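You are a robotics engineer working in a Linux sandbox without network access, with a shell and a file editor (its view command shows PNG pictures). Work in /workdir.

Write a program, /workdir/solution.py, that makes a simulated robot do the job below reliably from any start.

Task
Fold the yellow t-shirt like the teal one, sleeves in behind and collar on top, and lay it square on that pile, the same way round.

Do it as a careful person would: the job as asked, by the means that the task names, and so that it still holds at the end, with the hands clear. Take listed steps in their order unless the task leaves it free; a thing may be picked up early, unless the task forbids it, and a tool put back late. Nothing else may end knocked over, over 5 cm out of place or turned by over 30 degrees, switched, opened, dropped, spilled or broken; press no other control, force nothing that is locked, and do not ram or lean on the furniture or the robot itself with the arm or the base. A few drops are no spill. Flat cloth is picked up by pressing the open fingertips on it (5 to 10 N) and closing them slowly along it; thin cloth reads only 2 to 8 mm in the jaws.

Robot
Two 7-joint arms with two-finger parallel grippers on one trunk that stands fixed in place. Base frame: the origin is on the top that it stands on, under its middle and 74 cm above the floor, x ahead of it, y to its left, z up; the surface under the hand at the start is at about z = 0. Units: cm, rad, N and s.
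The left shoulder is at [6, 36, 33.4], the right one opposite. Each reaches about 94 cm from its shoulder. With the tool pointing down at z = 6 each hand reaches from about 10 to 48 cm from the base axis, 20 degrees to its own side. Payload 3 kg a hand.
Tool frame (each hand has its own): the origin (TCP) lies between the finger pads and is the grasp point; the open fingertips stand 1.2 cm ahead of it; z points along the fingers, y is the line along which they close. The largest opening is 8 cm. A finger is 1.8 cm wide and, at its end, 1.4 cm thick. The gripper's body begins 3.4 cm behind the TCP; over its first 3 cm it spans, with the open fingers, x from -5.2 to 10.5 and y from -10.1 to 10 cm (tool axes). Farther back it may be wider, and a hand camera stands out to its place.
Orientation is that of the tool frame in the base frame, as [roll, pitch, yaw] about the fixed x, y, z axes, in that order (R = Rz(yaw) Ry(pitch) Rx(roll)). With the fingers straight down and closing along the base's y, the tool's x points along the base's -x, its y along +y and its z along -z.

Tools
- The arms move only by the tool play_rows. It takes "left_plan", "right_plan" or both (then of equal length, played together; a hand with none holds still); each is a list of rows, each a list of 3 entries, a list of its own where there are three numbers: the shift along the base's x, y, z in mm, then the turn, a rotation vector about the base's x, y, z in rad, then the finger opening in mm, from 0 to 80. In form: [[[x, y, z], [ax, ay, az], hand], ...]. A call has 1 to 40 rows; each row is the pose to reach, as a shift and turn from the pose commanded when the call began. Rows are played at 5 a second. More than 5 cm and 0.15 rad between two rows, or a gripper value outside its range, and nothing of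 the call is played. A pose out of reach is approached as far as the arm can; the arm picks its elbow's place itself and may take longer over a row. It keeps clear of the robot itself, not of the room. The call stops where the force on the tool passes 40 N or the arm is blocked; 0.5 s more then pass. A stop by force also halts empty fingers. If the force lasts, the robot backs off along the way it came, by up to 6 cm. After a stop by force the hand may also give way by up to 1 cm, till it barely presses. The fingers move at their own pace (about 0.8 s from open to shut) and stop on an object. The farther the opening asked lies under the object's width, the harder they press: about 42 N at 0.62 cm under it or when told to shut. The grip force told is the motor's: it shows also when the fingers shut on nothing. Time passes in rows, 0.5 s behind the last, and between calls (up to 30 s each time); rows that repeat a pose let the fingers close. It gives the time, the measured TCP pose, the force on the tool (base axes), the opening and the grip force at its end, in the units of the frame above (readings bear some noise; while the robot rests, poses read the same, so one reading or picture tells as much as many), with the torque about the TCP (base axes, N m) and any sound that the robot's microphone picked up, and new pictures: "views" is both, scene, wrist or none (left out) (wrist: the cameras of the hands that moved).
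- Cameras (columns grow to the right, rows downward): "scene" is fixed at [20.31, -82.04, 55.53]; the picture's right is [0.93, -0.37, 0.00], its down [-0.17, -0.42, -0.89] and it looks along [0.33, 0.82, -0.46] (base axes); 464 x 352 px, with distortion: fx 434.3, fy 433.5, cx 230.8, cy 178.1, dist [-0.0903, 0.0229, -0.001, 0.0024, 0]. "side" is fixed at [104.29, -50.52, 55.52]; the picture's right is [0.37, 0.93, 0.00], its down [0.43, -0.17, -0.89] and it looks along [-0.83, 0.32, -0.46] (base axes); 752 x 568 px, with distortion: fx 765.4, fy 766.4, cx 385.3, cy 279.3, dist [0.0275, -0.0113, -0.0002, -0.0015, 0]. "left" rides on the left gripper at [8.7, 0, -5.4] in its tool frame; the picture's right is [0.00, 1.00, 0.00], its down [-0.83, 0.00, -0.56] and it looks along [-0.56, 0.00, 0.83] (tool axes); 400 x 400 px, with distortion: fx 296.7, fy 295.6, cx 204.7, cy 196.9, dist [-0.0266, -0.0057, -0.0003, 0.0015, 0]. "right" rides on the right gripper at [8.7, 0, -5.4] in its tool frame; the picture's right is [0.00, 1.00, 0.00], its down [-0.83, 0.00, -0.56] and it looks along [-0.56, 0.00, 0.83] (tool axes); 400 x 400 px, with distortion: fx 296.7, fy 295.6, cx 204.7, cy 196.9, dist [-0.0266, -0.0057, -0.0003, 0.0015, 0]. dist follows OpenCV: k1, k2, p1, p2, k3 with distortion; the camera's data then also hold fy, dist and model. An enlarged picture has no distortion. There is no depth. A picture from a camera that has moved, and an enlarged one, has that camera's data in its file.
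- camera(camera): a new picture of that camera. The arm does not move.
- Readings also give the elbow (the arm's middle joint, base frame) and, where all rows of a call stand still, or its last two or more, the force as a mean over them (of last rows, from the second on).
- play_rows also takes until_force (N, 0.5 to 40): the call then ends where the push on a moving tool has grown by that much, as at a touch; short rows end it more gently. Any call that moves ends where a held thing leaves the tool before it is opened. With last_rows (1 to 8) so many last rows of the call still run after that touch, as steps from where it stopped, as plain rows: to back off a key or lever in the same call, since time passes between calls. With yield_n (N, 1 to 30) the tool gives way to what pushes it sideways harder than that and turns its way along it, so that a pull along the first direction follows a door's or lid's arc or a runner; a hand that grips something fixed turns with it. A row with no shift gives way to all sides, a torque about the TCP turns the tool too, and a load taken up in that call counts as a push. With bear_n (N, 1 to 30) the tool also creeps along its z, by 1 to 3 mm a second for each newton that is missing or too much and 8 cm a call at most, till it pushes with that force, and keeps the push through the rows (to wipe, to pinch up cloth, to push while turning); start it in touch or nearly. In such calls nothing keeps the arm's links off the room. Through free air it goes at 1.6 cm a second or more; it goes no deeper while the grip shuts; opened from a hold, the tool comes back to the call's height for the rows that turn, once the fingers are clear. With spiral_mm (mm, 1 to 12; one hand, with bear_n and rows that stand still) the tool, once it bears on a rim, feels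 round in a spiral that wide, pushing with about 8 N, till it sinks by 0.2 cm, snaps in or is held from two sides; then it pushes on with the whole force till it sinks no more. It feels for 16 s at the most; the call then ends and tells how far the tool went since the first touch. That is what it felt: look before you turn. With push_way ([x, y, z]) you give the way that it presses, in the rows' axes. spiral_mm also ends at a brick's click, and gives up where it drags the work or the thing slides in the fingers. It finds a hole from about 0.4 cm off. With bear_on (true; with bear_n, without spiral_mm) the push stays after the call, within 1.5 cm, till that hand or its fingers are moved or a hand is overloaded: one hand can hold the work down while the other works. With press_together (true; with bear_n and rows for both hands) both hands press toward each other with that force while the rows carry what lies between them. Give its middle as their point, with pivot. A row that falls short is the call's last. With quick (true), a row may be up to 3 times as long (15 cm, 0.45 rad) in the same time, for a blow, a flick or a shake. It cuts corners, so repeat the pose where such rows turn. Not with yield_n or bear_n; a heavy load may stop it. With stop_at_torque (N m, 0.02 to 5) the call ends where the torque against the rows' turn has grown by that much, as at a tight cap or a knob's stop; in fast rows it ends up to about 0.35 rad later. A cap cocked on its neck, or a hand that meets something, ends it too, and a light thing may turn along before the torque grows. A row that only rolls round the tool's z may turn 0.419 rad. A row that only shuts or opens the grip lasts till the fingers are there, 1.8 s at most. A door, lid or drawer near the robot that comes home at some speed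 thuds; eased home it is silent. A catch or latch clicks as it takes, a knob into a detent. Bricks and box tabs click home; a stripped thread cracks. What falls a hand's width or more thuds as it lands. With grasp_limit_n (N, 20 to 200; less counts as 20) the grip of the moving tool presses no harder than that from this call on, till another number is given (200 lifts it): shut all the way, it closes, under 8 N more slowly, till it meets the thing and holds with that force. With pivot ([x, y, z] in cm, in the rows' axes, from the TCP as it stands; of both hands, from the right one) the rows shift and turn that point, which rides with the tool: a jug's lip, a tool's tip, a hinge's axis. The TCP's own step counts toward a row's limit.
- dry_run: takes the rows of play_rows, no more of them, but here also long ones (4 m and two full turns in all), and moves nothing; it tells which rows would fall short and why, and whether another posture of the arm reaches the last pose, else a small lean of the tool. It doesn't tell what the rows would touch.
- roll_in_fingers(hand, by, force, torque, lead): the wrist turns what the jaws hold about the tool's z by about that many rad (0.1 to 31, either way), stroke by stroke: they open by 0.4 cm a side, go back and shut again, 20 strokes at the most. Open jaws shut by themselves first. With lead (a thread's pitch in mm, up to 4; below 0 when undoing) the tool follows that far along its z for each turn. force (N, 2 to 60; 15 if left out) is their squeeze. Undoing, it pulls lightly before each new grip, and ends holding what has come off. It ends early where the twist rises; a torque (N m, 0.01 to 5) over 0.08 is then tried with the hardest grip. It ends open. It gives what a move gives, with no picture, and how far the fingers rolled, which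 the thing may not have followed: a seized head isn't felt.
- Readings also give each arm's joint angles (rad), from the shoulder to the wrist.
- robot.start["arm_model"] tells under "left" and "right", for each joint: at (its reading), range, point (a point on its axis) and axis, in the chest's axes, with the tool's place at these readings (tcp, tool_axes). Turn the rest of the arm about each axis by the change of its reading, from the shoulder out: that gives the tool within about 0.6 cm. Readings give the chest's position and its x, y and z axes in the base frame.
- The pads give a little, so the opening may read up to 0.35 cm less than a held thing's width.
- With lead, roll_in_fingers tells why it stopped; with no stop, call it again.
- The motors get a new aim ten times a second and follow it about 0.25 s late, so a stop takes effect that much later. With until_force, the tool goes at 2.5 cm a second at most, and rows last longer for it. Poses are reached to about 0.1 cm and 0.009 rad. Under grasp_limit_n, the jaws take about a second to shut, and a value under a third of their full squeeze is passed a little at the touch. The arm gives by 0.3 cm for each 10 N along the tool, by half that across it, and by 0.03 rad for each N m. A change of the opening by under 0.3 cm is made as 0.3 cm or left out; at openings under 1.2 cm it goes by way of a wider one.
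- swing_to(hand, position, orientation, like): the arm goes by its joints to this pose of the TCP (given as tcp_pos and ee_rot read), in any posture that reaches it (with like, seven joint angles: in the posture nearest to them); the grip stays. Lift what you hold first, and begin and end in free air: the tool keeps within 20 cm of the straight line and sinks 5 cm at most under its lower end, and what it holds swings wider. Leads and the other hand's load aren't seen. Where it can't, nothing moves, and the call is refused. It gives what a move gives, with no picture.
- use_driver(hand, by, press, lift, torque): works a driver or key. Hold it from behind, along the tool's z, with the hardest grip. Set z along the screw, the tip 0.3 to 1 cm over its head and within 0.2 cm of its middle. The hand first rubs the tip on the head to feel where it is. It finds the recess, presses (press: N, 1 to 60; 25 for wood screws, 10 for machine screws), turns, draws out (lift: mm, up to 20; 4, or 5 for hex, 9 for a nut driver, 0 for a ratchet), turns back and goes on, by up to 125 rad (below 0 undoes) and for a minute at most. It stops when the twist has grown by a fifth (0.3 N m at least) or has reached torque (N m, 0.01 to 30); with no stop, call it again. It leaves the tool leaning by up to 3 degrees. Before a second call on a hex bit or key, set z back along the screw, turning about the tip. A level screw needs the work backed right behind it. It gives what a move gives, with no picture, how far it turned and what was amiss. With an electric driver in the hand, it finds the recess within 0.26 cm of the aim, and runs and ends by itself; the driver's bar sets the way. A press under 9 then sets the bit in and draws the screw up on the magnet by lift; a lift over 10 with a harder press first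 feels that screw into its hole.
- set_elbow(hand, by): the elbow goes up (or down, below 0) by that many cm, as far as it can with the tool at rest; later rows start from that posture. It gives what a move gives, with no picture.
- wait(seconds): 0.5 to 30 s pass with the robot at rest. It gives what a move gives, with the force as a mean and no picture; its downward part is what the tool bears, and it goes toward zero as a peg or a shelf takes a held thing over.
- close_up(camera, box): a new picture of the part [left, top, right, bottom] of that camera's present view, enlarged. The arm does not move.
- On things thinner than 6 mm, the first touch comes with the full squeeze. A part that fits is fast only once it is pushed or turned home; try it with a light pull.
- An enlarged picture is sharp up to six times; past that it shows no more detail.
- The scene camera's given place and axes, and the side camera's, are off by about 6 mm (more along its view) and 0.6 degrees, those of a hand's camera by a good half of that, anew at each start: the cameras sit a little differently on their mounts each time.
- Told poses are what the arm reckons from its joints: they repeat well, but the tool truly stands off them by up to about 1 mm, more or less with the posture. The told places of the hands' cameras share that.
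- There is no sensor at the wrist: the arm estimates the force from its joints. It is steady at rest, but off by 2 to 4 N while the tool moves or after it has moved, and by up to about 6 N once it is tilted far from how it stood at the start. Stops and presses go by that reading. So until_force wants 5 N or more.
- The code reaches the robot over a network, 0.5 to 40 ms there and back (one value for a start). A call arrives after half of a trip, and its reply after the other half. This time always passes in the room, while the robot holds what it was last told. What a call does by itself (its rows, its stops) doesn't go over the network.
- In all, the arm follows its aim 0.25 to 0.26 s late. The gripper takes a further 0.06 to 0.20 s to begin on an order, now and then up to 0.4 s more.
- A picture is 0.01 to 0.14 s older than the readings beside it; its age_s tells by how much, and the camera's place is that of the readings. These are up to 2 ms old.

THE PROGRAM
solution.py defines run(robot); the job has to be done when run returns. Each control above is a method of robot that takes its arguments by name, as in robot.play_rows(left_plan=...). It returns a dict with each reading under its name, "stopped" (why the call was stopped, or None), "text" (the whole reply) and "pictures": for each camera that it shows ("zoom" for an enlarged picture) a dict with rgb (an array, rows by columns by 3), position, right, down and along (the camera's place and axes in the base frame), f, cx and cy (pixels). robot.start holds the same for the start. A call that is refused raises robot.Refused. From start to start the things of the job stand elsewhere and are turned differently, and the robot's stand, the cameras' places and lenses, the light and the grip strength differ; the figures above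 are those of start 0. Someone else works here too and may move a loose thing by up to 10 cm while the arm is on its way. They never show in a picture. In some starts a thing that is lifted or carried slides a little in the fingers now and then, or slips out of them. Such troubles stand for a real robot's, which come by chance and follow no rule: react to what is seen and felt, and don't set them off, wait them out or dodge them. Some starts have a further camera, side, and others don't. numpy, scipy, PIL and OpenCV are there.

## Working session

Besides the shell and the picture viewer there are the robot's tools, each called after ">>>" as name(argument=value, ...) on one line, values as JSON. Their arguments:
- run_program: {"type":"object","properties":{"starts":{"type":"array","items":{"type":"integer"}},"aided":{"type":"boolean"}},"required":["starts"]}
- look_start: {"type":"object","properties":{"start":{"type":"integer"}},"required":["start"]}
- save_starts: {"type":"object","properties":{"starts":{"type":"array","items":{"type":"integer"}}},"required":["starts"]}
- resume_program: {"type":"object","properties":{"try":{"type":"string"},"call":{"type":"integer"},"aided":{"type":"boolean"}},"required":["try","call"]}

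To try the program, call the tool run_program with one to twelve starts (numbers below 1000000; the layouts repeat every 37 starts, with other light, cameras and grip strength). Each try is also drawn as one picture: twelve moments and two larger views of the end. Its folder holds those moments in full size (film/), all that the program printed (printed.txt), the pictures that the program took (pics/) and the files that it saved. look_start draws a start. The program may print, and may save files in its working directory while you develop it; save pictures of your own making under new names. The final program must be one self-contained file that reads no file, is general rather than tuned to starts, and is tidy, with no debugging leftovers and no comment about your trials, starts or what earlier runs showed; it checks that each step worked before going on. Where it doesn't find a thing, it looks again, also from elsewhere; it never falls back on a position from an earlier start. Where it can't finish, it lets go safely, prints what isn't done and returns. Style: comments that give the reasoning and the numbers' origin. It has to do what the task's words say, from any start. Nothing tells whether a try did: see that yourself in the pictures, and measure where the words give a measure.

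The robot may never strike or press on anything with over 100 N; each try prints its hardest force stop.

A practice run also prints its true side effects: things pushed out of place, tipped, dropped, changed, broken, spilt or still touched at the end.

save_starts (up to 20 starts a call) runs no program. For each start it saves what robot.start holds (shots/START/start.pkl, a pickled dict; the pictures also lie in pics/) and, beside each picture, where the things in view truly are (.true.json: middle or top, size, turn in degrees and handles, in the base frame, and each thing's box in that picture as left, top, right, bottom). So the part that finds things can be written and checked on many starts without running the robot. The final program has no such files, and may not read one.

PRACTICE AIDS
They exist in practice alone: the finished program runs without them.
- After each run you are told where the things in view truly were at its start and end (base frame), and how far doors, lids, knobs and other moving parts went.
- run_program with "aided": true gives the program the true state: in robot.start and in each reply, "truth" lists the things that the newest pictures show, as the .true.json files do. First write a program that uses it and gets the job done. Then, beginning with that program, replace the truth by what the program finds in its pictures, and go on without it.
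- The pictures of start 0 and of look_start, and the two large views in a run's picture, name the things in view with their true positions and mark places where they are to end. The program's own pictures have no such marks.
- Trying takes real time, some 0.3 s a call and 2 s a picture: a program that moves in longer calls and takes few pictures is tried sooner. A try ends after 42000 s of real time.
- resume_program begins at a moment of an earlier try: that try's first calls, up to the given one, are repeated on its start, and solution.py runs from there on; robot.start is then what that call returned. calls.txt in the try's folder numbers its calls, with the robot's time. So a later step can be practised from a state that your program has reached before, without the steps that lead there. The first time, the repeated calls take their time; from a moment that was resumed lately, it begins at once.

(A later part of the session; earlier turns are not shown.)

```bash
cd /workdir && cat dev/c_plan.py dev/d_shirt.py
```

```text
RADII = np.array([9, 8, 8, 7.5, 7, 6.5, 6.5, 6, 6, 7, 7, 5, 6, 5, 4, 5.3, 4, 3, 2.5], np.float32)
SHOULDER_JOINT, ELBOW, WRIST, FLANGE = 2, 6, 10, 12
GIRTHS = RADII + 1.5 * np.isin(np.arange(len(RADII)), (WRIST - 1, WRIST, FLANGE)).astype(np.float32)
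BODY = np.array([(x, y, -3.4) for x in (-3.2, 3.2) for y in (-10, -5, 0, 5, 10)] + [(10.5, 0, -4)])
FINGERTIPS = np.array([(0, y, 1.2) for y in (-3.3, 0, 3.3)])
TWISTS = (0, -0.5, 0.5, -1.0, 1.0, -1.57, 1.57)
PINCH_LEANS = ((0, 0), (0.12, 0), (0.22, 0), (0.32, 0), (0.42, 0), (-0.15, 0), (-0.3, 0), (-0.42, 0), (-0.55, 0))
AIR_LEANS = ((0, 0), (0, 0.3), (0, 0.55), (0, -0.3), (0, -0.55), (-0.3, 0), (0.25, 0), (0.42, 0), (0.25, -0.3))
PARKED = {h: np.array([pose(BASE[h] + 32 * unit(SIDE[h] * out), 42, SIDE[h] * (out - 0.8), grip=80) for out in (0.3, 0.9, 1.4)]) for h in HANDS}
PILE_HALF = np.array([9.45, 11.45])
PILE_TOP = 4.2


def tool_axes(p):
    return attitude(p.reshape(-1, 7)).as_matrix().reshape(*p.shape[:-1], 3, 3)


def links(hand, p):
    x, y, z = np.moveaxis(tool_axes(p), -1, 0)
    tcp, shoulder = p[..., :3], np.append(BASE[hand], 33.4)
    flange = tcp - 20.7 * z
    out = direction((flange - shoulder) * [1, 1, 0])
    wrist = flange - 8.8 * direction(out - z * (out * z).sum(-1, keepdims=True))
    span, way = length(wrist - shoulder)[..., None], direction(wrist - shoulder)
    along = (32.66 ** 2 - 39.28 ** 2 + span ** 2) / (2 * span)
    up = [0, 0, 1] * (way * out).sum(-1, keepdims=True) - out * way[..., 2:]
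    elbow = shoulder + along * way + np.sqrt((32.66 ** 2 - along ** 2).clip(0)) * direction(up)
    leftward = np.cross([0, 0, 1], out)
    spheres = ([shoulder * [1, 1, t] + 0 * tcp for t in (0.25, 0.6, 1)] + [shoulder - 6.5 * SIDE[hand] * leftward]
               + [shoulder + t * (elbow - shoulder) for t in (0.33, 0.67, 1)]
               + [elbow + t * (wrist - elbow) for t in (0.25, 0.5, 0.75, 1)] + [wrist + 7.5 * leftward]
               + [flange, flange + 8 * z] + [tcp - 7 * z + t * y for t in (-6.5, 0, 6.5)] + [tcp - 6 * z + 8 * x, tcp - z])
    return np.stack(spheres, -2).astype(np.float32), span[..., 0]


def posture(hand, p):
    shoulder, elbow, wrist = links(hand, p)[0][[SHOULDER_JOINT, ELBOW, WRIST]]
    out = bearing(wrist - shoulder)
    upper, fore = (np.arctan2(link[:2] @ unit(out), link[2]) for link in (elbow - shoulder, wrist - elbow))
    joints = [-SIDE[hand] * out, upper - 0.255, 0, fore - upper + 0.467, 0, np.pi - 0.212 - fore - p[4:6] @ unit(out), SIDE[hand] * (p[3] - out)]
    return [float(q) for q in joints]


def gaps(a, b, first=0):
    return (length(a[..., first:, None, :] - b[..., None, first:, :]) - GIRTHS[first:, None] - GIRTHS[first:]).min((-1, -2))


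def worry(margin):
    return np.exp(-np.maximum(margin, -8) / 1.2)


def off_box(frame, half, xy):
    beyond = abs(frame.local(xy[..., :2])) - half
    return length(beyond.clip(0)) + beyond.max(-1).clip(max=0)


class Room:
    def __init__(self, ways, edges, pile):
        self.ways, self.edges, self.pile = ways, edges, pile
        self.docks, self.sites, self.pile_for_sites = [], {}, pile

    def with_pile(self, pile):
        return Room(self.ways, self.edges, pile)

    def inside_edge(self, xy):
        return (self.edges - xy @ self.ways.T).min(-1)

    def off_pile(self, xy):
        return off_box(self.pile, PILE_HALF, xy)

    def off_robot(self, xy):
        return np.minimum.reduce([length(xy) - 5.5] + [length(xy - BASE[h]) - 9 for h in HANDS])

    def free(self, xy):
        return np.minimum.reduce([self.inside_edge(xy), self.off_pile(xy), self.off_robot(xy)])

    def footing(self, xy):
        return np.minimum(abs(self.off_pile(xy)) - 0.5, np.minimum(self.inside_edge(xy) - 1, self.off_robot(xy)))

    def height(self, xy):
        return PILE_TOP * np.clip(0.75 - self.off_pile(xy) / 2, 0, 1)

    def spot(self, xy):
        return np.append(xy, 1.5 + PILE_TOP * (self.off_pile(xy) < 0))

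    def over_pile(self, track):
        lift = PILE_TOP * np.clip(2.5 - self.off_pile(track) / 2, 0, 1) * (track[:, 2] < 12)
        return track + np.outer(lift, [0, 0, 1])

    def headroom(self, poses):
        axes = np.swapaxes(tool_axes(poses), -1, -2)
        body, tips = (poses[..., None, :3] + points @ axes for points in (BODY, FINGERTIPS))
        return np.minimum.reduce([body[..., 2].min(-1) - 0.5, np.maximum(body[..., 2] - PILE_TOP, self.off_pile(body) - 0.5).min(-1),
                                  np.maximum(tips[..., 2] - PILE_TOP + 1.5, self.off_pile(tips) - 0.8).min(-1)])

    def arm_cost(self, hand, poses):
        spheres, span = links(hand, poses)
        margins = [1.5 * (span - 22), 1.5 * (71.4 - span), 10 * (2.86 - abs(poses[..., 3] - middle_yaw(hand, poses))),
                   (length(spheres[..., :2]) - RADII).min(-1) - 1.5,
                   (length(spheres[..., FLANGE:, None, :] - spheres[..., None, :3, :]) - RADII[FLANGE:, None] - RADII[:3]).min((-1, -2)) + 0.5,
                   length(spheres[..., FLANGE, :] - np.append(BASE[OTHER[hand]], 33.4)) - 18, 3 * self.headroom(poses)]
        return spheres, worry(np.array(margins)).sum(0)


def choices(hand, track, twists, first_leans, leans):
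    yaw = np.unwrap(track[:, 3])[:, None] + twists
    yaw -= 2 * np.pi * np.rint((yaw - middle_yaw(hand, track)[:, None]).mean(0) / (2 * np.pi))
    leans = np.array([first_leans] + [leans] * (len(track) - 1))[:, None]
    poses = np.zeros((*yaw.shape, leans.shape[2], 7))
    poses[..., :track.shape[1]] = track[:, None, None]
    poses[..., 3] = yaw[..., None]
    poses[..., 4:6] += unit(poses[..., 3]) * leans[..., :1] + direction(poses[..., :2] - BASE[hand]) * leans[..., 1:]
    poses[..., :2] += 1.2 * (unit(poses[..., 3]) * leans[..., :1].clip(0) - poses[..., 4:6])
    return poses


class Plan:
    def __init__(self, room, tracks, pinching=HANDS, cost=0.0, note=None, twists=TWISTS[:5], twist_cost=0.15, leans=None):
        self.room, self.moving, self.pinching, self.extra, self.note = room, list(tracks), pinching, cost, note
        self.poses, self.costs, spheres = {}, {}, {}
        for h in HANDS:
            if h in tracks:
                air = leans or AIR_LEANS
                self.poses[h] = choices(h, np.asarray(tracks[h], float), twists, leans or (PINCH_LEANS if h in pinching else air), air)
                liking = twist_cost * np.abs(twists)[:, None] + 0.2 * length(self.poses[h][..., 4:6])
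            else:
                self.poses[h], liking = PARKED[h][None, :, None], 0.02 * np.arange(3)[:, None]
            spheres[h], cost = room.arm_cost(h, self.poses[h])
            if h in tracks and h in pinching:
                above = self.poses[h][0].copy()
                above[..., :3] -= 12 * tool_axes(above)[..., 2]
                cost[0] = np.maximum(cost[0], room.arm_cost(h, above)[1]) + 0.8 * length(above[..., 4:6])
            self.costs[h] = cost + liking
        a, b = (spheres[h].reshape(len(spheres[h]), -1, 3) for h in HANDS)
        apart = np.sqrt(abs((a * a).sum(-1)[:, :, None] + (b * b).sum(-1)[:, None] - 2 * a @ b.transpose(0, 2, 1)))
        apart = apart.reshape(-1, *spheres['left'].shape[1:4], *spheres['right'].shape[1:4])
        self.meeting = worry(((apart - GIRTHS[:, None, None, None]).min(3) - GIRTHS).min(-1))
        self.choose()

    def choose(self):
        total = self.meeting + self.costs['left'][..., None, None] + self.costs['right'][:, None, None]
        each = total.min((2, 4))
        overall = (each.mean(0) + each.max(0)) / 2
        twists = np.unravel_index(overall.argmin(), overall.shape)
        self.cost, self.stops = self.extra + overall.min(), []
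        for k, table in enumerate(total[:, twists[0], :, twists[1]]):
            leans = np.unravel_index(table.argmin(), table.shape)
            self.stops.append({h: self.poses[h][k % len(self.poses[h]), twist, lean] for h, twist, lean in zip(HANDS, twists, leans)})

    def shun(self, hand, poses, weights):
        for p, weight in zip(poses, weights):
            d = self.poses[hand] - p
            self.costs[hand] += weight * np.exp(-(length(d[..., :3]) / 3.5) ** 2 - (d[..., 3] / 0.5) ** 2 - (length(d[..., 4:6]) / 0.2) ** 2)
        self.choose()


def reach_cost(points):
    cost = 0
    for hand in HANDS:
        xy, z, other = points[hand][..., :2], points[hand][..., 2], points[OTHER[hand]][..., :2]
        radius, way = length(xy - BASE[hand]), direction(xy - BASE[hand])
        farthest = 11 + np.sqrt(72 ** 2 - (z - 12.7) ** 2)
        cost = cost + worry(radius - 20) + worry(farthest - radius) + worry(length(xy) - 14) + worry(length(xy - BASE[OTHER[hand]]) - 19)
        for thing, gap in ((other, 8), (np.zeros(2), 8)):
            aside = -SIDE[hand] * (way[..., 0] * (thing - xy)[..., 1] - way[..., 1] * (thing - xy)[..., 0])
            cost = cost + worry(np.where(((thing - xy) * way).sum(-1) < 0, aside, length(thing - xy)) / 2 - gap / 2).clip(max=8)
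    return cost


FOLDS = (7.9, 8.9)
STRETCH = 0.7
SPREAD = 0.6
HALF_OUTLINE = np.array([(0, -1.3), (3, -1.1), (4.3, -0.7), (5.15, -0.15), (6.3, -1), (13.8, -4), (19.5, -7.2), (25.1, -11.4),
                         (19.9, -19.1), (16.3, -18), (16.3, -43), (0, -43)])
SHOULDER = np.array([FOLDS[1] + 1.2, -3.8])
CUFF = np.array([23.2, -11.7])
HEM_CORNER = np.array([15.0, -41.7])
HEM_FOLD = np.array([FOLDS[0] + 1.4, -41.6])
CHORD = SHOULDER[1] - HEM_FOLD[1]
PACKET_GRIP = np.array([FOLDS[1] - 0.8, -20])
FOLD_TWIST_COST = 0.9
CARRY_TWIST_COST = 1.1


def fold_line(y):
    return np.interp(y, (-43, -4), FOLDS)


class Frame:
    def __init__(self, origin, angle, sign=1):
        self.origin, self.angle, self.sign = np.asarray(origin, float), angle, sign
        self.axes = np.array([sign * unit(angle - np.pi / 2), unit(angle)])

    def __call__(self, points):
        points = np.array(points, float)
        points[..., :2] = self.origin + points[..., :2] @ self.axes
        return points

    def local(self, xy):
        return (xy - self.origin) @ self.axes.T


def patch(xs, ys):
    return np.array([(x, y) for x in xs for y in ys], float)


def mirrored(half):
    return np.vstack([half, half[::-1] * [-1, 1]])


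def along_edges(polygon, step=0.5):
    walked = np.r_[0, np.cumsum(length(np.diff(polygon, axis=0)))]
    return np.stack([np.interp(np.linspace(0, walked[-1], int(walked[-1] / step) + 2), walked, c) for c in polygon.T], -1)


def pair(hand, a, b):
    return dict(zip((hand, OTHER[hand]), np.broadcast_arrays(np.asarray(a, float), np.asarray(b, float))))


def either_way(a, b):
    return [(0, pair(hand, a, b)) for hand in HANDS]


def on_table(points):
    return np.c_[points, [1.5] * len(points)][:, None]


def placed(frame, tracks):
    return {h: frame(track) for h, track in tracks.items()}


def facing(tracks):
    return {h: np.c_[tracks[h], bearing(tracks[OTHER[h]] - tracks[h])] for h in HANDS}


def swept(tracks):
    ends = along_edges(np.hstack([track[:, :2] for track in tracks.values()]), 7)
    return np.linspace(ends[:, :2], ends[:, 2:], 7).reshape(-1, 2)


def trail(end, way, hang, drag):
    rows = np.array([(hang + drag, hang + 5), ((hang + drag) / 2 - 1.5, hang / 2 + 1), (5, 6.5), (0, 2.7)])
    return np.c_[end - rows[:, :1] * way, rows[:, 1]]


def side_tracks(drag, chord=CHORD):
    return [trail(SHOULDER - [0, down], (1, 0), 35, drag) for down in (0, chord)]


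def with_sweep(track, by):
    return np.vstack([track, track[-1] + by])


def end_tracks(kind, half, drag):
    if kind == 'shoulders':
        return [trail((x, -4.6), (0, 1), 39, drag) for x in (half, -half)]
    return [with_sweep(trail((x, HEM_CORNER[1]), (0, -1), 42, drag), (0, -3.5, -0.5)) for x in (half, -half)]


def arc(start, end, z, end_z):
    start, end = np.asarray(start, float), np.asarray(end, float)
    radius = max(length(end - start) / 2, 2)
    return np.array([(*(start + t * (end - start)), z + t * (end_z - z) + up * radius)
                     for t, up in ((0, 0), (0.17, 0.55), (0.5, 0.85), (0.83, 0.52), (1, 0))])


def carried(grips, tracks):
    t = np.array([0.08, 0.35, 0.7, 1])
    start, end = np.array([grips[h] for h in HANDS]), np.array([tracks[h][0] for h in HANDS])
    across = [(left - right)[:2] for left, right in (start, end)]
    turns = [np.pi / 2 + wrap(bearing(d) - np.pi / 2) for d in across]
    half = min(length(start[0] - start[1]), length(across[1])) / 2 * unit(turns[0] + t * (turns[1] - turns[0]))
    middle = (np.outer(1 - t, start.mean(0)) + np.outer(t, end.mean(0)))[:, :2]
    z = np.maximum(end[0, 2] * np.array([0.42, 0.8, 1, 1]), start[:, 2].max())
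    return {h: np.vstack([grips[h], np.c_[middle + SIDE[h] * half, z], tracks[h]]) for h in HANDS}


def corner_hand(room):
    return 'right' if room.pile.axes[0, 1] > 0 else 'left'


def landing(room, xs=(-PACKET_GRIP[0], PACKET_GRIP[0]), hang=20):
    drag = 8
    rows = np.array([(hang + drag + 1, hang + 5), (hang + drag, hang - 0.5), (8.5, hang / 2 + 1.5), (2.5, 6), (0, 2.7)]) + [1.35 - hang / 2, PILE_TOP]
    aim = Frame(room.pile.origin, room.pile.angle - 0.045)
    return pair(corner_hand(room), *(aim(np.c_[[x] * len(rows), rows]) for x in xs))


def push_plans(room, goal, loaded):
    by = room.pile.local(goal.origin)
    outward = -np.sign(by) * (abs(by) == abs(by).max())
    across = outward[::-1] * [-1, 1]
    bare, plans = room.with_pile(Frame((999, 0), 0)), []
    for hand, stance in itertools.product(HANDS, PUSH_STANCES[:3] if loaded else PUSH_STANCES):
        if max(length(frame.origin - BASE[hand]) for frame in (room.pile, goal)) < 85:
            lean = (stance.sideways * across - stance.ahead * outward) @ goal.axes
            steer = 0 if stance.opening else np.clip(-20 * direction(by) @ across, -5, 5)
            for aside in [np.sign(stance.sideways) + steer] + ([-2.5, 2.5] if outward[0] and stance.opening else []):
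                face = outward * (PILE_HALF + 0.7) + aside * across
                points = [room.pile(face + 2.3 * outward), *np.linspace(room.pile(face), goal(face), 4)]
                track = [pose(point, stance.z, bearing(outward @ goal.axes), lean, stance.opening) for point in points]
                cost = 0.1 * abs(aside) + 0.5 * stance.ahead + (0 if stance.opening else 0.5)
                plans.append(Plan(bare, {hand: track}, [hand], cost, twists=(stance.twist,), twist_cost=0, leans=[(0, 0)]))
    return plans


def push_cost(room, goal, loaded=False):
    distance = length(goal.origin - room.pile.origin)
    return min([plan.cost for plan in push_plans(room, goal, loaded)] + [3.5]) + 0.02 * distance if distance > 1 else 0


def way_of(pile, goal):
    return np.linspace(pile(PILE_OUTLINE[::6]), goal(PILE_OUTLINE[::6]), 20).reshape(-1, 2)


def way_is_clear(room, goal):
    way = way_of(room.pile, goal)
    return room.inside_edge(way).min() > -3 and room.off_robot(way).min() > min(1, room.off_robot(room.pile(PILE_OUTLINE)).min() - 1.5)


def waiting_rooms(room):
    yield room
    for way in (-1, 1):
        goals = (Frame(room.pile([way * x, 0]), room.pile.angle) for x in range(48, 5, -3))
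        for goal in goals:
            if way_is_clear(room, goal) and push_cost(room, goal) + push_cost(room.with_pile(goal), room.pile) < 0.6 + 0.035 * length(goal.origin - room.pile.origin):
                yield room.with_pile(goal)
                break


def find_docks(room, home):
    docks = []
    for by in [(x, 0) for x in range(-36, 19, 3)] + [(0, y) for y in range(9, 36, 3)]:
        there = room.with_pile(Frame(home(by), home.angle))
        if way_is_clear(room, there.pile):
            cost = CARE * Plan(there, facing(landing(there)), (), twist_cost=0.5).cost
            docks.append((cost + (push_cost(room, there.pile) + push_cost(there, home, loaded=True) if cost < 6 else 9), there.pile))
    least = min(cost for cost, _ in docks)
    LOG('docks', [(round(float(cost), 1), home.local(there.origin).round().tolist()) for cost, there in sorted(docks, key=lambda dock: dock[0])[:4]])
    return [(cost - least, dock) for cost, dock in docks if cost < least + 3]


def docking_costs(room, packet):
    costs = []
    for cost, dock in room.docks:
        middle, half = Frame((room.pile.origin + dock.origin) / 2, dock.angle), abs(dock.local(room.pile.origin)) / 2
        costs.append(cost + worry(off_box(middle, PILE_HALF + half, packet).min(-1) - 1.5) + worry(off_box(dock, PILE_HALF, packet).min(-1) - 3.5))
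    return np.array(costs)


def best_dock(room, packet, grips, count=2):
    costs, rated = docking_costs(room, packet), []
    for k in np.argsort(costs)[:count]:
        dock = room.docks[k][1]
        there = room.with_pile(dock) if length(dock.origin - room.pile.origin) > NEAR_ENOUGH else room
        rated.append((costs[k] + CARE * Plan(there, facing(carried(grips, landing(there))), twists=TWISTS[:3], twist_cost=CARRY_TWIST_COST).cost, there.pile))
    return min(rated, key=lambda dock: dock[0])


CARE = 2
NEAR_ENOUGH = 5.5
PILE_OUTLINE = along_edges(mirrored(np.array([(0, 10.3), (3, 10.5), (5, 11.1), (6.6, 9.9), (8.7, 9.1), (9.2, 8), (9, -2), (8.7, -9), (7.7, -10.7), (0, -11.4)])))
Stance = collections.namedtuple('Stance', 'twist ahead sideways z opening')
PUSH_STANCES = [Stance(0, 0.45, 0, 1.75, 80), Stance(0, 0.45, 0.28, 2.05, 0), Stance(0, 0.45, -0.28, 2.05, 0),
                Stance(0, 0, 0, 2.3, 80), Stance(np.pi, 0, 0, 2.3, 80), Stance(np.pi, 0.25, 0, 1.9, 80)]
Lay = collections.namedtuple('Lay', 'tracks bare pinches loose later cost drag sign packet', defaults=((), 0, 0, 1, ()))
Site = collections.namedtuple('Site', 'total cost frame lay')


def cone_lays(hand):
    held = (0, 37, 22)
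    tracks = pair(hand, [(0, 4, 51), held, held], [(0, -12, 75), (0, -3, 1.5), (0, 6, 1.5)])
    yield Lay(tracks, patch((-3, 3), (-3, 7)), np.array([(0.0, 2)]), patch((-6, 6), (15, 30)))


def onward(room, kind, grips, share=1.0):
    costs = {hand: least_cost(room, kind, [hand]) for hand in HANDS}
    return [(share * min(costs[hand] - min(costs.values()), 8), pair(hand, *on_table(grips))) for hand in HANDS]


def wide_lays(hand, room):
    for drag, short, sign in itertools.product((4, 9, 14), (0, 8), (1, -1)):
        rows = np.array([(0, short - 32 - drag, 37), (0, short - 15 - drag / 2, 18), (0, min(short - 4, -1), 6 + max(short - 3, 0)), (0, 0, 2.6)])
        shoulders = np.array([(20.4, short - 12.9), (1.6, short - 27.8)])
        hem = np.array([(15, short - 29.5), (-14, short - 29)])
        top = np.array([(17, -21), (10, -27), (-13, -30), (-14, -21), (-8, -12), (8, -12)]) + [0, short]
        yield Lay(pair(hand, rows + [23, 0, 0], rows - [23, 0, 0]), np.array([(-23.0, 0), (-17, -6), (17, -6)]), np.vstack([shoulders, hem]), top,
                  [onward(room, 'shoulders', shoulders[::way], 0.5) for way in (1, -1)], 0.06 * (14 - drag) + 0.07 * short, drag, sign)


def side_lays(hand, room):
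    far = np.array([CUFF, HEM_CORNER, SHOULDER]) * [-1, 1]
    flap = pair(hand, *(arc(p, (-2 * fold_line(p[1]) - p[0], p[1]), 1.5, 3)[::2] for p in far[:2]))
    half = either_way(*(arc((way * (FOLDS[0] - 0.6), -41.9), (way * (FOLDS[0] - 0.6), -6), 1.5, 4)[[0, 2, 3, 4]] for way in (1, -1)))
    for drag, sign in itertools.product((4, 9, 14), (1, -1)):
        corners = pair(corner_hand(room), *on_table([PACKET_GRIP * [sign, 1], PACKET_GRIP * [-sign, 1]]))
        yield Lay(pair(hand, *side_tracks(drag)), patch((-9, 0, 9), np.linspace(-43, 0, 9)), far, patch([-16.3], np.linspace(-43, -5, 6)),
                  [[(0, flap)], half, [(0, corners)]], 0.06 * (14 - drag), drag, sign, along_edges(mirrored(np.array([(0, 0), (9.5, 0), (9.5, -22.5), (0, -22.5)])), 7))


def end_lays(hand, room, kind):
    side_sites = {(h, site.frame.sign): site for h in HANDS for site in sites(room, 'side', h)[::-1]}
    grips = np.array([SHOULDER, HEM_FOLD])
    least = min(site.total for site in side_sites.values())
    later = [[(site.total - least, pair(h, *on_table(grips) * [-sign, 1, 1])) for (h, sign), site in side_sites.items()]]
    if kind == 'shoulders':
        later.append(onward(room, 'hem', [HEM_CORNER, HEM_CORNER * [-1, 1]]))
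    for drag, cost in ((3, 1.2), (7, 0.4), (11, 0)):
        yield Lay(pair(hand, *end_tracks(kind, 12 if kind == 'shoulders' else 15, drag)), patch((-8, 0, 8), np.linspace(-38, -8 if kind == 'shoulders' else -2, 7)),
                  mirrored(np.array([SHOULDER, HALF_OUTLINE[10]])), mirrored(np.array([(16.3, -30), (18, -18), (18, -6), (5, 0)])), later, cost, drag)


def find_sites(room, lays, count):
    spots = patch(np.arange(8, 66, 2.0), np.arange(-44, 45, 2.0))
    spots = spots[room.free(spots) > 1]
    found = []
    for lay, angle in itertools.product(lays, np.radians(np.arange(0, 360, 10))):
        turned = Frame((0, 0), angle, lay.sign)
        if direction(turned(lay.tracks['left'][-1] - lay.tracks['right'][-1])[:2])[1] < -0.45:
            continue
        origins = spots - turned(lay.bare.mean(0))
        cost = lay.cost + worry(room.free(origins[:, None] + turned(lay.bare)).min(1) - 0.5)
        origins, cost = np.c_[origins, 0 * cost][cost < 5, None], cost[cost < 5]
        if not len(cost):
            continue
        at = lambda points: origins[..., :2] + turned(points)
        cost += (worry(room.footing(at(lay.pinches)) - 1.5).clip(max=3) + 0.6 * (room.off_pile(at(lay.pinches)) < 0)).sum(1)
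        cost += 1.5 * (1 - np.clip(room.free(at(lay.loose)) / 4 + 0.5, 0, 1)).mean(1)
        cost += worry(room.off_robot(at(swept(lay.tracks))).min(1) - 1)
        ends = at([track[-1, :2] for track in lay.tracks.values()])
        cost += worry(room.inside_edge(ends).min(1) / 2 + 1.5) + worry(room.off_pile(ends).min(1) - 3).clip(max=1.5)
        reach = lambda tracks: reach_cost({h: origins + turned(track) for h, track in tracks.items()}).max(1) / 2
        total = cost + reach(lay.tracks) + sum(np.min([extra + reach(tracks) for extra, tracks in step], 0) for step in lay.later)
        if len(lay.packet):
            hem = at(patch((-FOLDS[0], FOLDS[0]), [-43]))
            cramped = worry(np.minimum(room.off_robot(hem), room.off_pile(hem) + 3).min(1) / 2 - 4.5).clip(max=3)
            cost, total = cost + cramped, total + cramped + docking_costs(room, at(lay.packet)).min(0)
        found += [Site(total[i], cost[i], Frame(origins[i, 0, :2], angle, lay.sign), lay) for i in np.argsort(total)[:5:2]]
    rated = []
    for _, cost, frame, lay in sorted(found, key=lambda site: site.total)[:count]:
        twist_cost = FOLD_TWIST_COST if len(lay.packet) else 0.15
        arms = lambda tracks, pinching=HANDS: Plan(room, facing(placed(frame, tracks)), pinching, twists=TWISTS[:3], twist_cost=twist_cost if pinching else 0.15).cost
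        later = [min(extra + arms(tracks) for extra, tracks in step) for step in lay.later]
        if len(lay.packet):
            grips = {h: track[0] for h, track in placed(frame, lay.later[-1][0][1]).items()}
            later = [later[0], CARE * later[1], best_dock(room, frame(lay.packet), grips)[0]]
        cost += sum(later)
        rated.append(Site(cost + arms(lay.tracks, ()), cost, frame, lay))
    return sorted(rated, key=lambda site: site.total)


def sites(room, kind, hand):
    if length(room.pile.origin - room.pile_for_sites.origin) > 4:
        room.sites, room.pile_for_sites = {}, room.pile
    if (kind, hand) not in room.sites:
        lays = dict(cone=cone_lays(hand), wide=wide_lays(hand, room), side=side_lays(hand, room)).get(kind, end_lays(hand, room, kind))
        room.sites[kind, hand] = find_sites(room, lays, dict(cone=10, side=50).get(kind, 20))
        LOG('sites', kind, hand, [round(float(s.total), 1) for s in room.sites[kind, hand][:3]])
    return room.sites[kind, hand]


def least_cost(room, kind, hands=HANDS):
    return min([site.total for hand in hands for site in sites(room, kind, hand)] + [20])
```

```bash
cd /workdir && cat dev/e_see.py dev/f_moves.py
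```

```text
def is_print(rgb, saturation=0.3):
    h, s, v = hsv(rgb)
    return ((h < 20) | (h > 345) | ((h > 74) & (h < 150))) & (s > saturation) & (v > 0.1)


def is_shirt(rgb):
    return is_yellow(rgb) | is_print(rgb, 0.55)


def unhidden(pic):
    v, u = np.indices(pic['rgb'].shape[:2])
    return ((v - pic['cy']) / pic['f'] < 0.24) | (abs(u - pic['cx']) / pic['f'] < 0.3)


def signed_distance(mask):
    return np.where(mask, ndimage.distance_transform_edt(mask) - 0.5, 0.5 - ndimage.distance_transform_edt(~mask))


class Shape:
    def __init__(self, pics, centre, z, test=is_shirt):
        self.grid = grid = Grid(centre, 45, 0.25)
        self.pics, self.z = pics, z(grid.xy) if callable(z) else np.full((grid.n, grid.n), z)
        depths = []
        for pic in pics:
            vote = grid.sample(pic, np.where(test(pic['rgb']), 1, -1) * unhidden(pic), self.z)
            seen = abs(vote) > 1e-3
            if (vote > 0).any():
                nearest = ndimage.distance_transform_edt(~seen, return_distances=False, return_indices=True)
                blob = ndimage.binary_fill_holes(ndimage.binary_opening(vote[tuple(nearest)] > 0, iterations=2))
                depths.append(np.where(ndimage.binary_closing(seen), signed_distance(blob) * grid.step, np.nan))
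        low, high = (how.reduce(depths + [np.full_like(self.z, np.nan)]) for how in (np.fmin, np.fmax))
        both = np.nan_to_num(low + np.minimum(high - low, 0.8) / 2, nan=-1)
        self.mask = ndimage.binary_fill_holes(largest(ndimage.gaussian_filter(both, 1) > 0))
        self.points = grid.xy[self.mask]
        self.area = len(self.points) * grid.step ** 2
        self.depth = signed_distance(self.mask) * grid.step
        self.printed = ((self.depth > 2) & (sum(grid.sample(p, is_print(p['rgb']), self.z) for p in pics) > 0.5)).sum() * grid.step ** 2
        self.outline = np.zeros((0, 2))
        if self.area:
            ring = max(cv2.findContours(self.mask.astype(np.uint8), cv2.RETR_EXTERNAL, cv2.CHAIN_APPROX_NONE)[0], key=len)
            ring = ndimage.gaussian_filter1d(grid.origin + grid.step * ring[:, 0, ::-1], 1.0, axis=0, mode='wrap')
            self.outline = along_edges(ring if cv2.contourArea(ring.astype(np.float32), True) > 0 else ring[::-1], 0.25)

    def inside(self, xy):
        return self.grid.read(self.depth, np.asarray(xy, float))

    def raised(self, xy):
        return np.concatenate([xy, self.grid.read(self.z, xy)[..., None]], -1)

    def extent(self, frame, axis, ats, way):
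        local = frame.local(self.points)
        return np.array([way * (way * local[abs(local[:, 1 - axis] - at) < 0.4, axis]).max(initial=-99) for at in ats])

    def tip(self, near, way, reach, room, inset=1.15):
        points = self.grid.xy[(self.depth > inset) & (length(self.grid.xy - near) < reach)]
        points = points[room.footing(points) > 1]
        return points[np.argmax(points @ way)] if len(points) else None

    def change(self, pic, spot):
        near = Grid(spot, 7, 0.5)
        rows = np.indices(pic['rgb'].shape[:2])[0]
        vote = near.sample(pic, np.where(is_shirt(pic['rgb']), 1, -1) * ((rows - pic['cy']) / pic['f'] < 0.22), self.raised(near.xy)[..., 2])
        depth = self.inside(near.xy)
        gone, come = (((sign * depth > 1.5) & (sign * vote < -0.5)).mean() for sign in (1, -1))
        LOG('   still', gone, come)
        return max(gone, come / 2)

    def lobes(self, room):
        core = self.depth > min(4.5, 0.8 * self.depth.max())
        beyond, nearest = ndimage.distance_transform_edt(~core, return_indices=True)
        beyond = beyond * self.grid.step * (self.depth > 1.1) * (room.footing(self.grid.xy) > 1.3)
        found = []
        for _ in range(6):
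            index = np.unravel_index(beyond.argmax(), beyond.shape)
            spot = self.grid.xy[index]
            found.append((beyond[index], spot, bearing(self.grid.xy[tuple(nearest[:, index[0], index[1]])] - spot)))
            beyond[length(self.grid.xy - spot) < 6] = 0
        return found

    def corners(self):
        ring, found = self.outline, []
        arm = np.arange(6, 45)
        for i in range(len(ring)):
            lines = []
            for part in (ring[(i + arm) % len(ring)], ring[(i - arm) % len(ring)]):
                middle = part.mean(0)
                spread, axes = np.linalg.eigh(np.cov((part - middle).T))
                lines.append((middle, axes[:, 1] * np.sign(axes[:, 1] @ (middle - ring[i])), np.sqrt(abs(spread[0]))))
            (p, u, rough_u), (q, v, rough_v) = lines
            angle = np.arccos(np.clip(u @ v, -1, 1))
            if not 0.95 < angle < 2.0 or self.inside(ring[i] + 3 * (u + v)) < 1:
                continue
            apex = p + u * np.linalg.solve(np.c_[u, -v], q - p)[0]
            found.append(Corner(rough_u + rough_v + 0.3 * length(apex - ring[i]) + 0.6 * abs(angle - 1.5), apex, (u, v)))
        best = []
        for corner in sorted(found, key=lambda c: c.flaw):
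            if all(length(corner.apex - other.apex) > 6 for other in best):
                best.append(corner)
        return best


Corner = collections.namedtuple('Corner', 'flaw apex edges')
OUTLINE = along_edges(mirrored(HALF_OUTLINE), 0.6)
FLAT_SIDE = OUTLINE[OUTLINE[:, 0] > -5.8]
TOP_EDGE = FLAT_SIDE[(FLAT_SIDE[:, 1] > -8) | (FLAT_SIDE[:, 0] > 19)]
COLLAR = OUTLINE[(abs(OUTLINE[:, 0]) < 8.3) & (OUTLINE[:, 1] > -5)]
NECKLINE = along_edges(np.array([(-2, -6.8), (0, -7.2), (2, -6.8), (3.7, -5.7), (5, -4)]), 0.3)


def misfit(misses):
    return float(np.sqrt(np.mean(np.minimum(np.square(misses), 1.44))))


def fit(shape, points, frame):
    def misses(p):
        depth = shape.inside(Frame(p[:2], p[2] / 20, frame.sign)(points))
        return depth - np.clip(np.median(depth), -0.7, 0.7)
    found = optimize.least_squares(misses, [*frame.origin, 20 * frame.angle], loss='cauchy', f_scale=0.6, max_nfev=40)
    return misfit(found.fun), Frame(found.x[:2], found.x[2] / 20, frame.sign)


def find_folded(shape):
    middle, _, degrees = cv2.minAreaRect(shape.outline.astype(np.float32))
    return sorted((fit(shape, PILE_OUTLINE, Frame(middle, np.radians(degrees + 90 * k))) for k in range(4)), key=lambda f: f[0])


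def find_pile(pics, near):
    shape = Shape(pics, near, PILE_TOP - 0.4, is_teal)
    return find_folded(shape)[0] if shape.area > 300 else (np.inf, None)


def find_tops(shape):
    ring, found = shape.outline, []
    cuff, collar = HALF_OUTLINE[7], HALF_OUTLINE[3]
    for sign in (1, -1):
        other = np.roll(ring, -93 * sign, 0)
        angles = np.pi / 2 + bearing(other - ring) - bearing((collar - cuff) * [sign, 1])
        frames = [Frame(p - Frame((0, 0), a, sign)((cuff + collar) / 2), a, sign) for p, a in zip((ring + other)[::2] / 2, angles[::2])]
        rough = np.minimum(abs(shape.inside([f(TOP_EDGE) for f in frames])), 2.5).mean(1)
        minima = np.flatnonzero(rough == ndimage.minimum_filter1d(rough, 11, mode='wrap'))
        for i in minima[np.argsort(rough[minima])[:3]]:
            flaw, frame = fit(shape, TOP_EDGE, frames[i])
            collar_flaw, own = fit(shape, COLLAR, frame)
            if flaw < 0.37:
                found.append((flaw, frame))
            elif flaw < 0.56 and collar_flaw < 0.23 and length(own.origin - frame.origin) < 2:
                found.append((flaw, own))
    return sorted(found, key=lambda f: f[0])


def neckline_contrast(shape, frame):
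    normal = direction(np.gradient(NECKLINE, axis=0)) @ [[0, 1], [-1, 0]]
    shifts = patch(np.arange(-1.2, 1.3, 0.2), np.arange(-1, 1.1, 0.2))[:, None]
    best = 0
    for pic in shape.pics:
        light = np.log(cv2.GaussianBlur(pic['rgb'].astype(np.float32).sum(-1), (0, 0), 0.6) + 1)
        outer, seam, inner = (cv2.remap(light, *project(pic, shape.raised(frame(NECKLINE + shifts + d * normal))), cv2.INTER_LINEAR) for d in (-0.55, 0, 0.55))
        dark = ndimage.uniform_filter1d(np.minimum(outer, inner) - seam, 5, axis=1)
        best = max(best, np.percentile(dark, 30, axis=1).max())
    return best


def face_up(shape, frame):
    return shape.printed > 1.5 or neckline_contrast(shape, frame) > 0.025


def hem_frame(corner, across, along):
    sign = np.sign(wrap(bearing(across) - bearing(along)))
    turned = Frame((0, 0), bearing(along + unit(bearing(across) - sign * np.pi / 2)), sign)
    return Frame(corner.apex - turned(HALF_OUTLINE[10]), turned.angle, sign)


def find_flat_sides(shape, corners):
    for corner in corners:
        for across, along in itertools.permutations(corner.edges):
            hem = hem_frame(corner, across, along)
            fits = [fit(shape, COLLAR, Frame(hem([x, 0]), hem.angle, hem.sign)) for x in (-3, 0, 3)]
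            for flaw, collar in sorted(fits, key=lambda f: f[0]):
                x, y = hem.local(collar.origin)
                LOG('   flat?', corner.apex, flaw, x, y, wrap(collar.angle - hem.angle)) if abs(x) < 8 and abs(y) < 8 else None
                turn = abs(wrap(collar.angle - hem.angle))
                if flaw < 0.3 and -4 < x < 2.5 and abs(y) < 3 and turn < 0.3 or flaw < 0.47 and abs(x) < 1 and abs(y) < 1.5 and turn < 0.06:
                    yield flaw + 0.1 * abs(x), collar, hem
                    break


def squared(shape, heading):
    middle, _, degrees = cv2.minAreaRect(shape.outline.astype(np.float32))
    frame = Frame(middle, min(np.radians(degrees + 90 * np.arange(4)), key=lambda a: abs(wrap(a - heading))))
    reach = np.ptp(frame.local(shape.outline)[:, 1]) / 2
    ys = np.linspace(2.5 - reach, reach - 5, 10)
    slope, shift = np.polyfit(ys, (shape.extent(frame, 0, ys, 1) + shape.extent(frame, 0, ys, -1)) / 2, 1)
    return Frame(frame([shift, 0]), frame.angle - np.arctan(slope))


def measure_packet(shape, heading):
    frame = squared(shape, heading)
    local = frame.local(shape.outline)
    size = np.ptp(local, axis=0)
    frame = Frame(frame([0, local[:, 1].min() + size[1] / 2]), frame.angle)
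    LOG('packet size', size, 'sides', *(shape.extent(frame, 0, np.linspace(-8, 7, 6), way).round(1) for way in (1, -1)), 'ends', *(shape.extent(frame, 1, np.arange(-7.5, 8, 2.5), way).round(1) for way in (1, -1)))
    return frame, size


def untidiness(shape, pile):
    both = Shape(shape.pics, pile.origin, PILE_TOP + 0.5, lambda rgb: is_teal(rgb) | is_shirt(rgb))
    own, whole = (np.percentile(pile.local(s.outline), (2, 98), axis=0) for s in (shape, both))
    off = max(abs(own - [-PILE_HALF, PILE_HALF]).max(), abs(whole - own).max())
    size = abs(own[1] - own[0] - 2 * PILE_HALF).max()
    frame, span = measure_packet(shape, pile.angle)
    ats = np.outer(span[::-1] / 2 - 1, np.linspace(-1, 1, 30))
    sides = np.array([way * shape.extent(frame, axis, ats[axis], way) for axis in (0, 1) for way in (1, -1)])
    sides[2] -= np.interp(abs(ats[1]), *HALF_OUTLINE[:6].T)
    jut = (sides.max(1) - np.percentile(sides, 70, axis=1)).max()
    flaw, collar = min((fit(shape, COLLAR[abs(COLLAR[:, 0]) < 7], Frame(frame([x, span[1] / 2]), frame.angle)) for x in (-3, 0, 3)), key=lambda f: f[0])
    faults = [off / 2.5, size / 2.5, jut / 1.5, flaw / 0.45, abs(frame.local(collar.origin)[0]) / 3.2,
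              abs(wrap(frame.angle - pile.angle)) / 0.16, abs(wrap(collar.angle - pile.angle)) / 0.28]
    LOG('LANDED own', own, 'whole', whole, 'off', off, 'size', own[1] - own[0], 'jut', jut, 'faults', np.array(faults))
    return max(faults)


Pinch = collections.namedtuple('Pinch', 'opening thickness least further')
AT_SEAM = Pinch(30, 0, 0.14, 0.8)
AT_TIP = Pinch(28, 0.2, 0.14, 0.8)
AT_CORNER = Pinch(30, 0, 0.22, 0.6)
AT_OPEN_HEM = Pinch(42, 0, 0.32, 1.3)
AT_STRIP = Pinch(40, 0.15, 0.26, 0.3)
AT_PACKET = Pinch(42, 0.5, 0.28, 0.4)


class Setback(Exception):
    pass


class NoWay(Setback):
    pass


class Lost(Exception):
    pass


def at_speed(stops, speed):
    return [dict(stop, speed=speed) for stop in stops]


def spaced(stop, more):
    return {h: shifted(stop[h], more / 2 * direction((stop[h] - stop[OTHER[h]])[:2])) for h in HANDS}


class Worker:
    def __init__(self, robot):
        self.arms = Arms(robot)
        self.holding = set()
        self.room = self.plan = None
        self.failed_plans = []
        self.gains = dict.fromkeys(HANDS, np.ones(3))
        self.empty_pinches = self.alarms = 0
        self.let_go = np.full((2, 2), 999.0)
        self.dice = np.random.default_rng(0)

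    def move(self, *stops, **options):
        if not self.arms.move(*stops, **options):
            self.failed_plans += [self.plan] if self.plan and 'left the' not in str(self.arms.reading['stopped']) else []
            raise Setback(self.arms.reading['stopped'] or 'an arm fell short')
        self.check_hold()

    def check_hold(self):
        if any(self.arms.width(h) < 0.08 for h in self.holding):
            raise Setback('the cloth slipped out of the fingers')

    def swing(self, goal):
        todo = list(goal)
        for _ in range(2):
            todo = [h for h in todo if not self.arms.swing(h, goal[h])]
        if todo and len(goal) == 2:
            first, second = todo[0], OTHER[todo[0]]
            if any(self.arms.swing(second, p) for p in PARKED[second]):
                todo = [h for h in (first, second) if not self.arms.swing(h, goal[h])]
        return todo

    def picture(self, hand):
        return balanced(self.arms.picture(hand), self.gains[hand])

    def look(self, target):
        for ahead, apart in ((15, 27), (22, 32), (12, 38)):
            if not self.swing({h: camera_pose(np.array([0.5 * target[0] + ahead, 0.6 * target[1] + apart * SIDE[h], 56]), target) for h in HANDS}):
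                break
        return [self.picture(h) for h in HANDS]

    def watch(self, hand, target, height):
        offsets = np.vstack([[0, 0], *(r * unit(np.arange(6) * np.pi / 3) for r in (11, 22))])
        eyes = np.array([(*(target + offset), height) for offset in offsets for _ in range(5)])
        poses = np.array([camera_pose(eye, target, middle_yaw(hand, target) + 0.9 * (k % 5 - 2)) for k, eye in enumerate(eyes)])
        spheres, cost = self.room.arm_cost(hand, poses)
        theirs = links(OTHER[hand], self.arms.now(OTHER[hand]))[0]
        seen = np.c_[target + np.vstack([[0, 0], 13 * unit(np.arange(6) * np.pi / 3)]), np.zeros(7)]
        sight = np.linspace(eyes[:, None], seen, 8).transpose(1, 0, 2, 3).reshape(len(eyes), -1, 1, 3)
        cost += worry(gaps(spheres, theirs) - 2) + 0.5 * worry((length(sight - theirs) - RADII).min((1, 2)) / 2)
        cost += 0.015 * length(eyes[:, :2] - target) + 0.03 * abs(poses[:, 3] - self.arms.now(hand)[3])
        if not any(self.arms.swing(hand, p) for p in poses[np.argsort(cost)[:8]]):
            raise NoWay('no way to a place to look from')
        return [self.picture(hand)]

    def first_clash(self, room, stops):
        steps, ends = self.arms.steps(stops)
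        poses = {h: np.array([step.get(h, self.arms.now(h)) for step in steps]) for h in HANDS}
        meet = gaps(*(links(h, poses[h])[0] for h in HANDS), first=FLANGE + 1) < 0
        for hands, bad in [(HANDS, meet)] + [([h], room.headroom(poses[h]) < 0) for h in steps[0]]:
            if bad[2:].any():
                LOG('   clash', hands, 'stop', int(np.searchsorted(ends, 2 + bad[2:].argmax())))
                return hands, int(np.searchsorted(ends, 2 + bad[2:].argmax()))
        return None

    def ready_poses(self, plan, variety):
        offsets = np.vstack([[0, 0], *(r * unit(np.arange(6) * np.pi / 3) for r in (4, 8))])
        poses, spheres, costs = {}, {}, {}
        for h, first in plan.stops[0].items():
            above = [shifted(backed(first, up), offset) for up in (17, 24) for offset in offsets]
            poses[h] = np.array([self.arms.now(h)] if h in self.holding else above if h in plan.pinching else [first])
            spheres[h], cost = self.room.arm_cost(h, poses[h])
            costs[h] = (cost + worry(links(h, poses[h])[1] - 23) + worry(length(poses[h][:, :2]) - 16)
                        + 0.03 * length(poses[h][:, :3] - first[:3]) + variety * self.dice.random(len(cost)))
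        total = costs['left'][:, None] + costs['right'] + worry((gaps(spheres['left'][:, None], spheres['right']) - 3) / 2)
        return {h: poses[h][k] for h, k in zip(HANDS, np.unravel_index(total.argmin(), total.shape)) if h not in self.holding}

    def approach(self, plans):
        for failed, plan, hand in itertools.product(self.failed_plans[-3:], plans, HANDS):
            plan.shun(hand, [stop[hand] for stop in failed.stops], itertools.repeat(0.6))
        swings = 0
        for attempt in range(60):
            plan = self.plan = min(plans, key=lambda p: p.cost)
            ready, miss = self.ready_poses(plan, 0.15 * swings), None
            if attempt % 12 == 11 or any(length((self.arms.now(h) - p)[:3]) > 13 or abs((self.arms.now(h) - p)[3]) > 1.1 for h, p in ready.items()):
                swings += 1
                if swings > 8:
                    break
                refused = self.swing(ready)
                miss = refused and (refused, 0)
            stops = [{h: stop[h] for h in plan.moving} for stop in plan.stops]
            hover = {h: backed(p, 9, 55) if h in plan.pinching else p for h, p in stops[0].items()}
            miss = miss or self.first_clash(plan.room, [hover, *stops]) or self.arms.first_miss([hover, *stops])
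            if not miss:
                LOG('plan cost', plan.cost, 'extra', plan.extra, 'tries', attempt, 'swings', swings)
                return plan, hover, stops
            for hand, other_plan in itertools.product(miss[0], plans):
                other_plan.shun(hand, [plan.stops[max(miss[1] - back, 0)][hand] for back in (1, 2)], (0.8, 0.25))
        raise NoWay('the arms have no way for the next step')

    def pinch(self, poses, pinches):
        low = {h: changed(p, p[2] + 0.12 + pinches[h].thickness + 0.5 * length(p[4:6]), pinches[h].opening) for h, p in poses.items()}
        shut = {h: changed(p, grip=0) for h, p in low.items()}
        self.move({h: backed(p, 2.0) for h, p in low.items()}, dict(low, speed=6))
        self.arms.move(low, low, shut, shut, bear_n=8, push_way=[0, 0, -1])

    def take(self, shape, plans):
        if not plans:
            raise NoWay('no place to take the cloth to')
        plan, hover, stops = self.approach(plans)
        if plan.pinching:
            self.move(dict(hover, speed=13), views='wrist')
            change = max(shape.change(balanced(self.arms.reading['pictures'][h], self.gains[h]), stops[0][h][:2]) for h in plan.pinching)
            self.alarms = self.alarms + 1 if change > 0.15 * (1 + self.alarms) else 0
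            if self.alarms:
                raise Setback('the shirt has been moved')
            self.pinch({h: stops[0][h] for h in plan.pinching}, plan.pinching)
            for _ in range(2):
                thin = {h: pinch for h, pinch in plan.pinching.items() if not pinch.least <= self.arms.width(h) < 1.5}
                if thin:
                    LOG('REPINCH', list(thin), [self.arms.width(h) for h in thin])
                    clear = [{h: backed(self.arms.now(h), 0.8) for h in thin}, {h: backed(self.arms.now(h), 2.5, thin[h].opening) for h in thin}]
                    self.arms.move(*clear) or self.move(*clear)
                    for stop, h in itertools.product(stops if len(plan.moving) == 2 else [], thin):
                        stop[h] = shifted(stop[h], thin[h].further * direction((stop[OTHER[h]] - stop[h])[:2]))
                    self.pinch({h: stops[0][h] for h in thin}, thin)
            self.holding |= set(plan.pinching)
            self.empty_pinches = self.empty_pinches + 1 if any(not 0.14 <= self.arms.width(h) < 1.5 for h in plan.pinching) else 0
            if self.empty_pinches:
                raise Setback('a pinch caught nothing')
        return stops[1:], plan.note

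    def lift(self, *stops):
        clear = {h: shifted(self.arms.now(h), (0, 0, 1.2)) for h in self.holding}
        try:
            self.move(clear, *stops)
        except Setback:
            self.check_hold()
            if any(length((self.arms.now(h) - p)[:3]) > 2 for h, p in clear.items()):
                raise
            LOG('LIFT again')
            self.move(clear, *stops)

    def release(self, hands, onward=None):
        self.holding -= set(hands)
        if hands:
            self.arms.move({h: changed(self.arms.now(h), grip=20 if onward else 32) for h in hands})
            if onward:
                self.arms.move(dict({h: changed(onward[h], grip=32) for h in hands}, speed=8))
            self.arms.move({h: backed(self.arms.now(h), 4) for h in hands}, {h: backed(self.arms.now(h), 12, 80) for h in hands})

    def carry_and_lay(self, stops, feel=0.0, speeds=(23, 22, 11), sweep=False):
        if feel:
            self.lift(*at_speed(stops[:4], speeds[0]))
            self.arms.move(dict(spaced(stops[4], feel), speed=2.5), until_force=6)
            self.check_hold()
            lacking = length((stops[4]['left'] - stops[4]['right'])[:2]) + feel - length((self.arms.now('left') - self.arms.now('right'))[:2])
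            LOG('stretch lacking', lacking)
            stops = [spaced(stop, -max(lacking, 0)) for stop in stops]
        else:
            self.lift(*at_speed([*stops[:3], stops[4]], speeds[0]))
        onward = stops.pop() if sweep else None
        self.move(*at_speed(stops[5:-1], speeds[1]), *at_speed(stops[-1:], speeds[2]))
        self.let_go = np.array([stops[-1][h][:2] for h in HANDS])
        self.release(HANDS, onward)

    def see_pile(self, pics, near, beyond=0):
        flaw, pile = find_pile(pics, near.origin)
        LOG('   pile', flaw, pile and (near.local(pile.origin).round(1).tolist(), round(np.degrees(wrap(pile.angle - near.angle)), 1)))
        if flaw < 0.45 and length(pile.origin - near.origin) >= beyond:
            self.room.pile = Frame(pile.origin, near.angle + wrap(4 * (pile.angle - near.angle)) / 4)
        return flaw < 0.45

    def watch_pile(self, target):
        hand = min(HANDS, key=lambda h: length(target - BASE[h]))
        self.swing({OTHER[hand]: PARKED[OTHER[hand]][0]})
        return self.watch(hand, target, 46)

    def push_pile(self, goal, loaded):
        plan, hover, stops = self.approach(push_plans(self.room, goal, loaded))
        hand, = hover
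        beside, touch, *_, end = (stop[hand] for stop in stops)
        LOG('PUSH', hand, self.room.pile.local(goal.origin), 'lean', length(touch[4:6]), 'yaw', wrap(touch[3] - goal.angle), 'at', self.room.pile.local(touch[:2]))
        self.move(hover, {hand: backed(beside, 4)}, {hand: beside, 'speed': 8}, {hand: touch, 'speed': 6})
        self.arms.move({hand: end, 'speed': 9})
        now = self.arms.now(hand)
        self.room.pile = Frame(goal.origin + (now - end)[:2], goal.angle)
        clear = shifted(now, 0.6 * (beside - touch)[:2])
        self.move({hand: clear}, {hand: backed(clear, 12, 80)})

    def move_bare_pile(self, goal):
        for _ in range(3):
            before = self.room.pile.origin
            if length(before - goal.origin) > NEAR_ENOUGH:
                self.push_pile(goal, loaded=False)
            expected = self.room.pile
            self.see_pile(self.watch_pile(expected.origin), expected) or self.see_pile(self.look((before + expected.origin) / 2), expected)
            LOG.truth(LOG.last, 'PUSHED')
            if length(self.room.pile.origin - goal.origin) <= NEAR_ENOUGH:
                return
```

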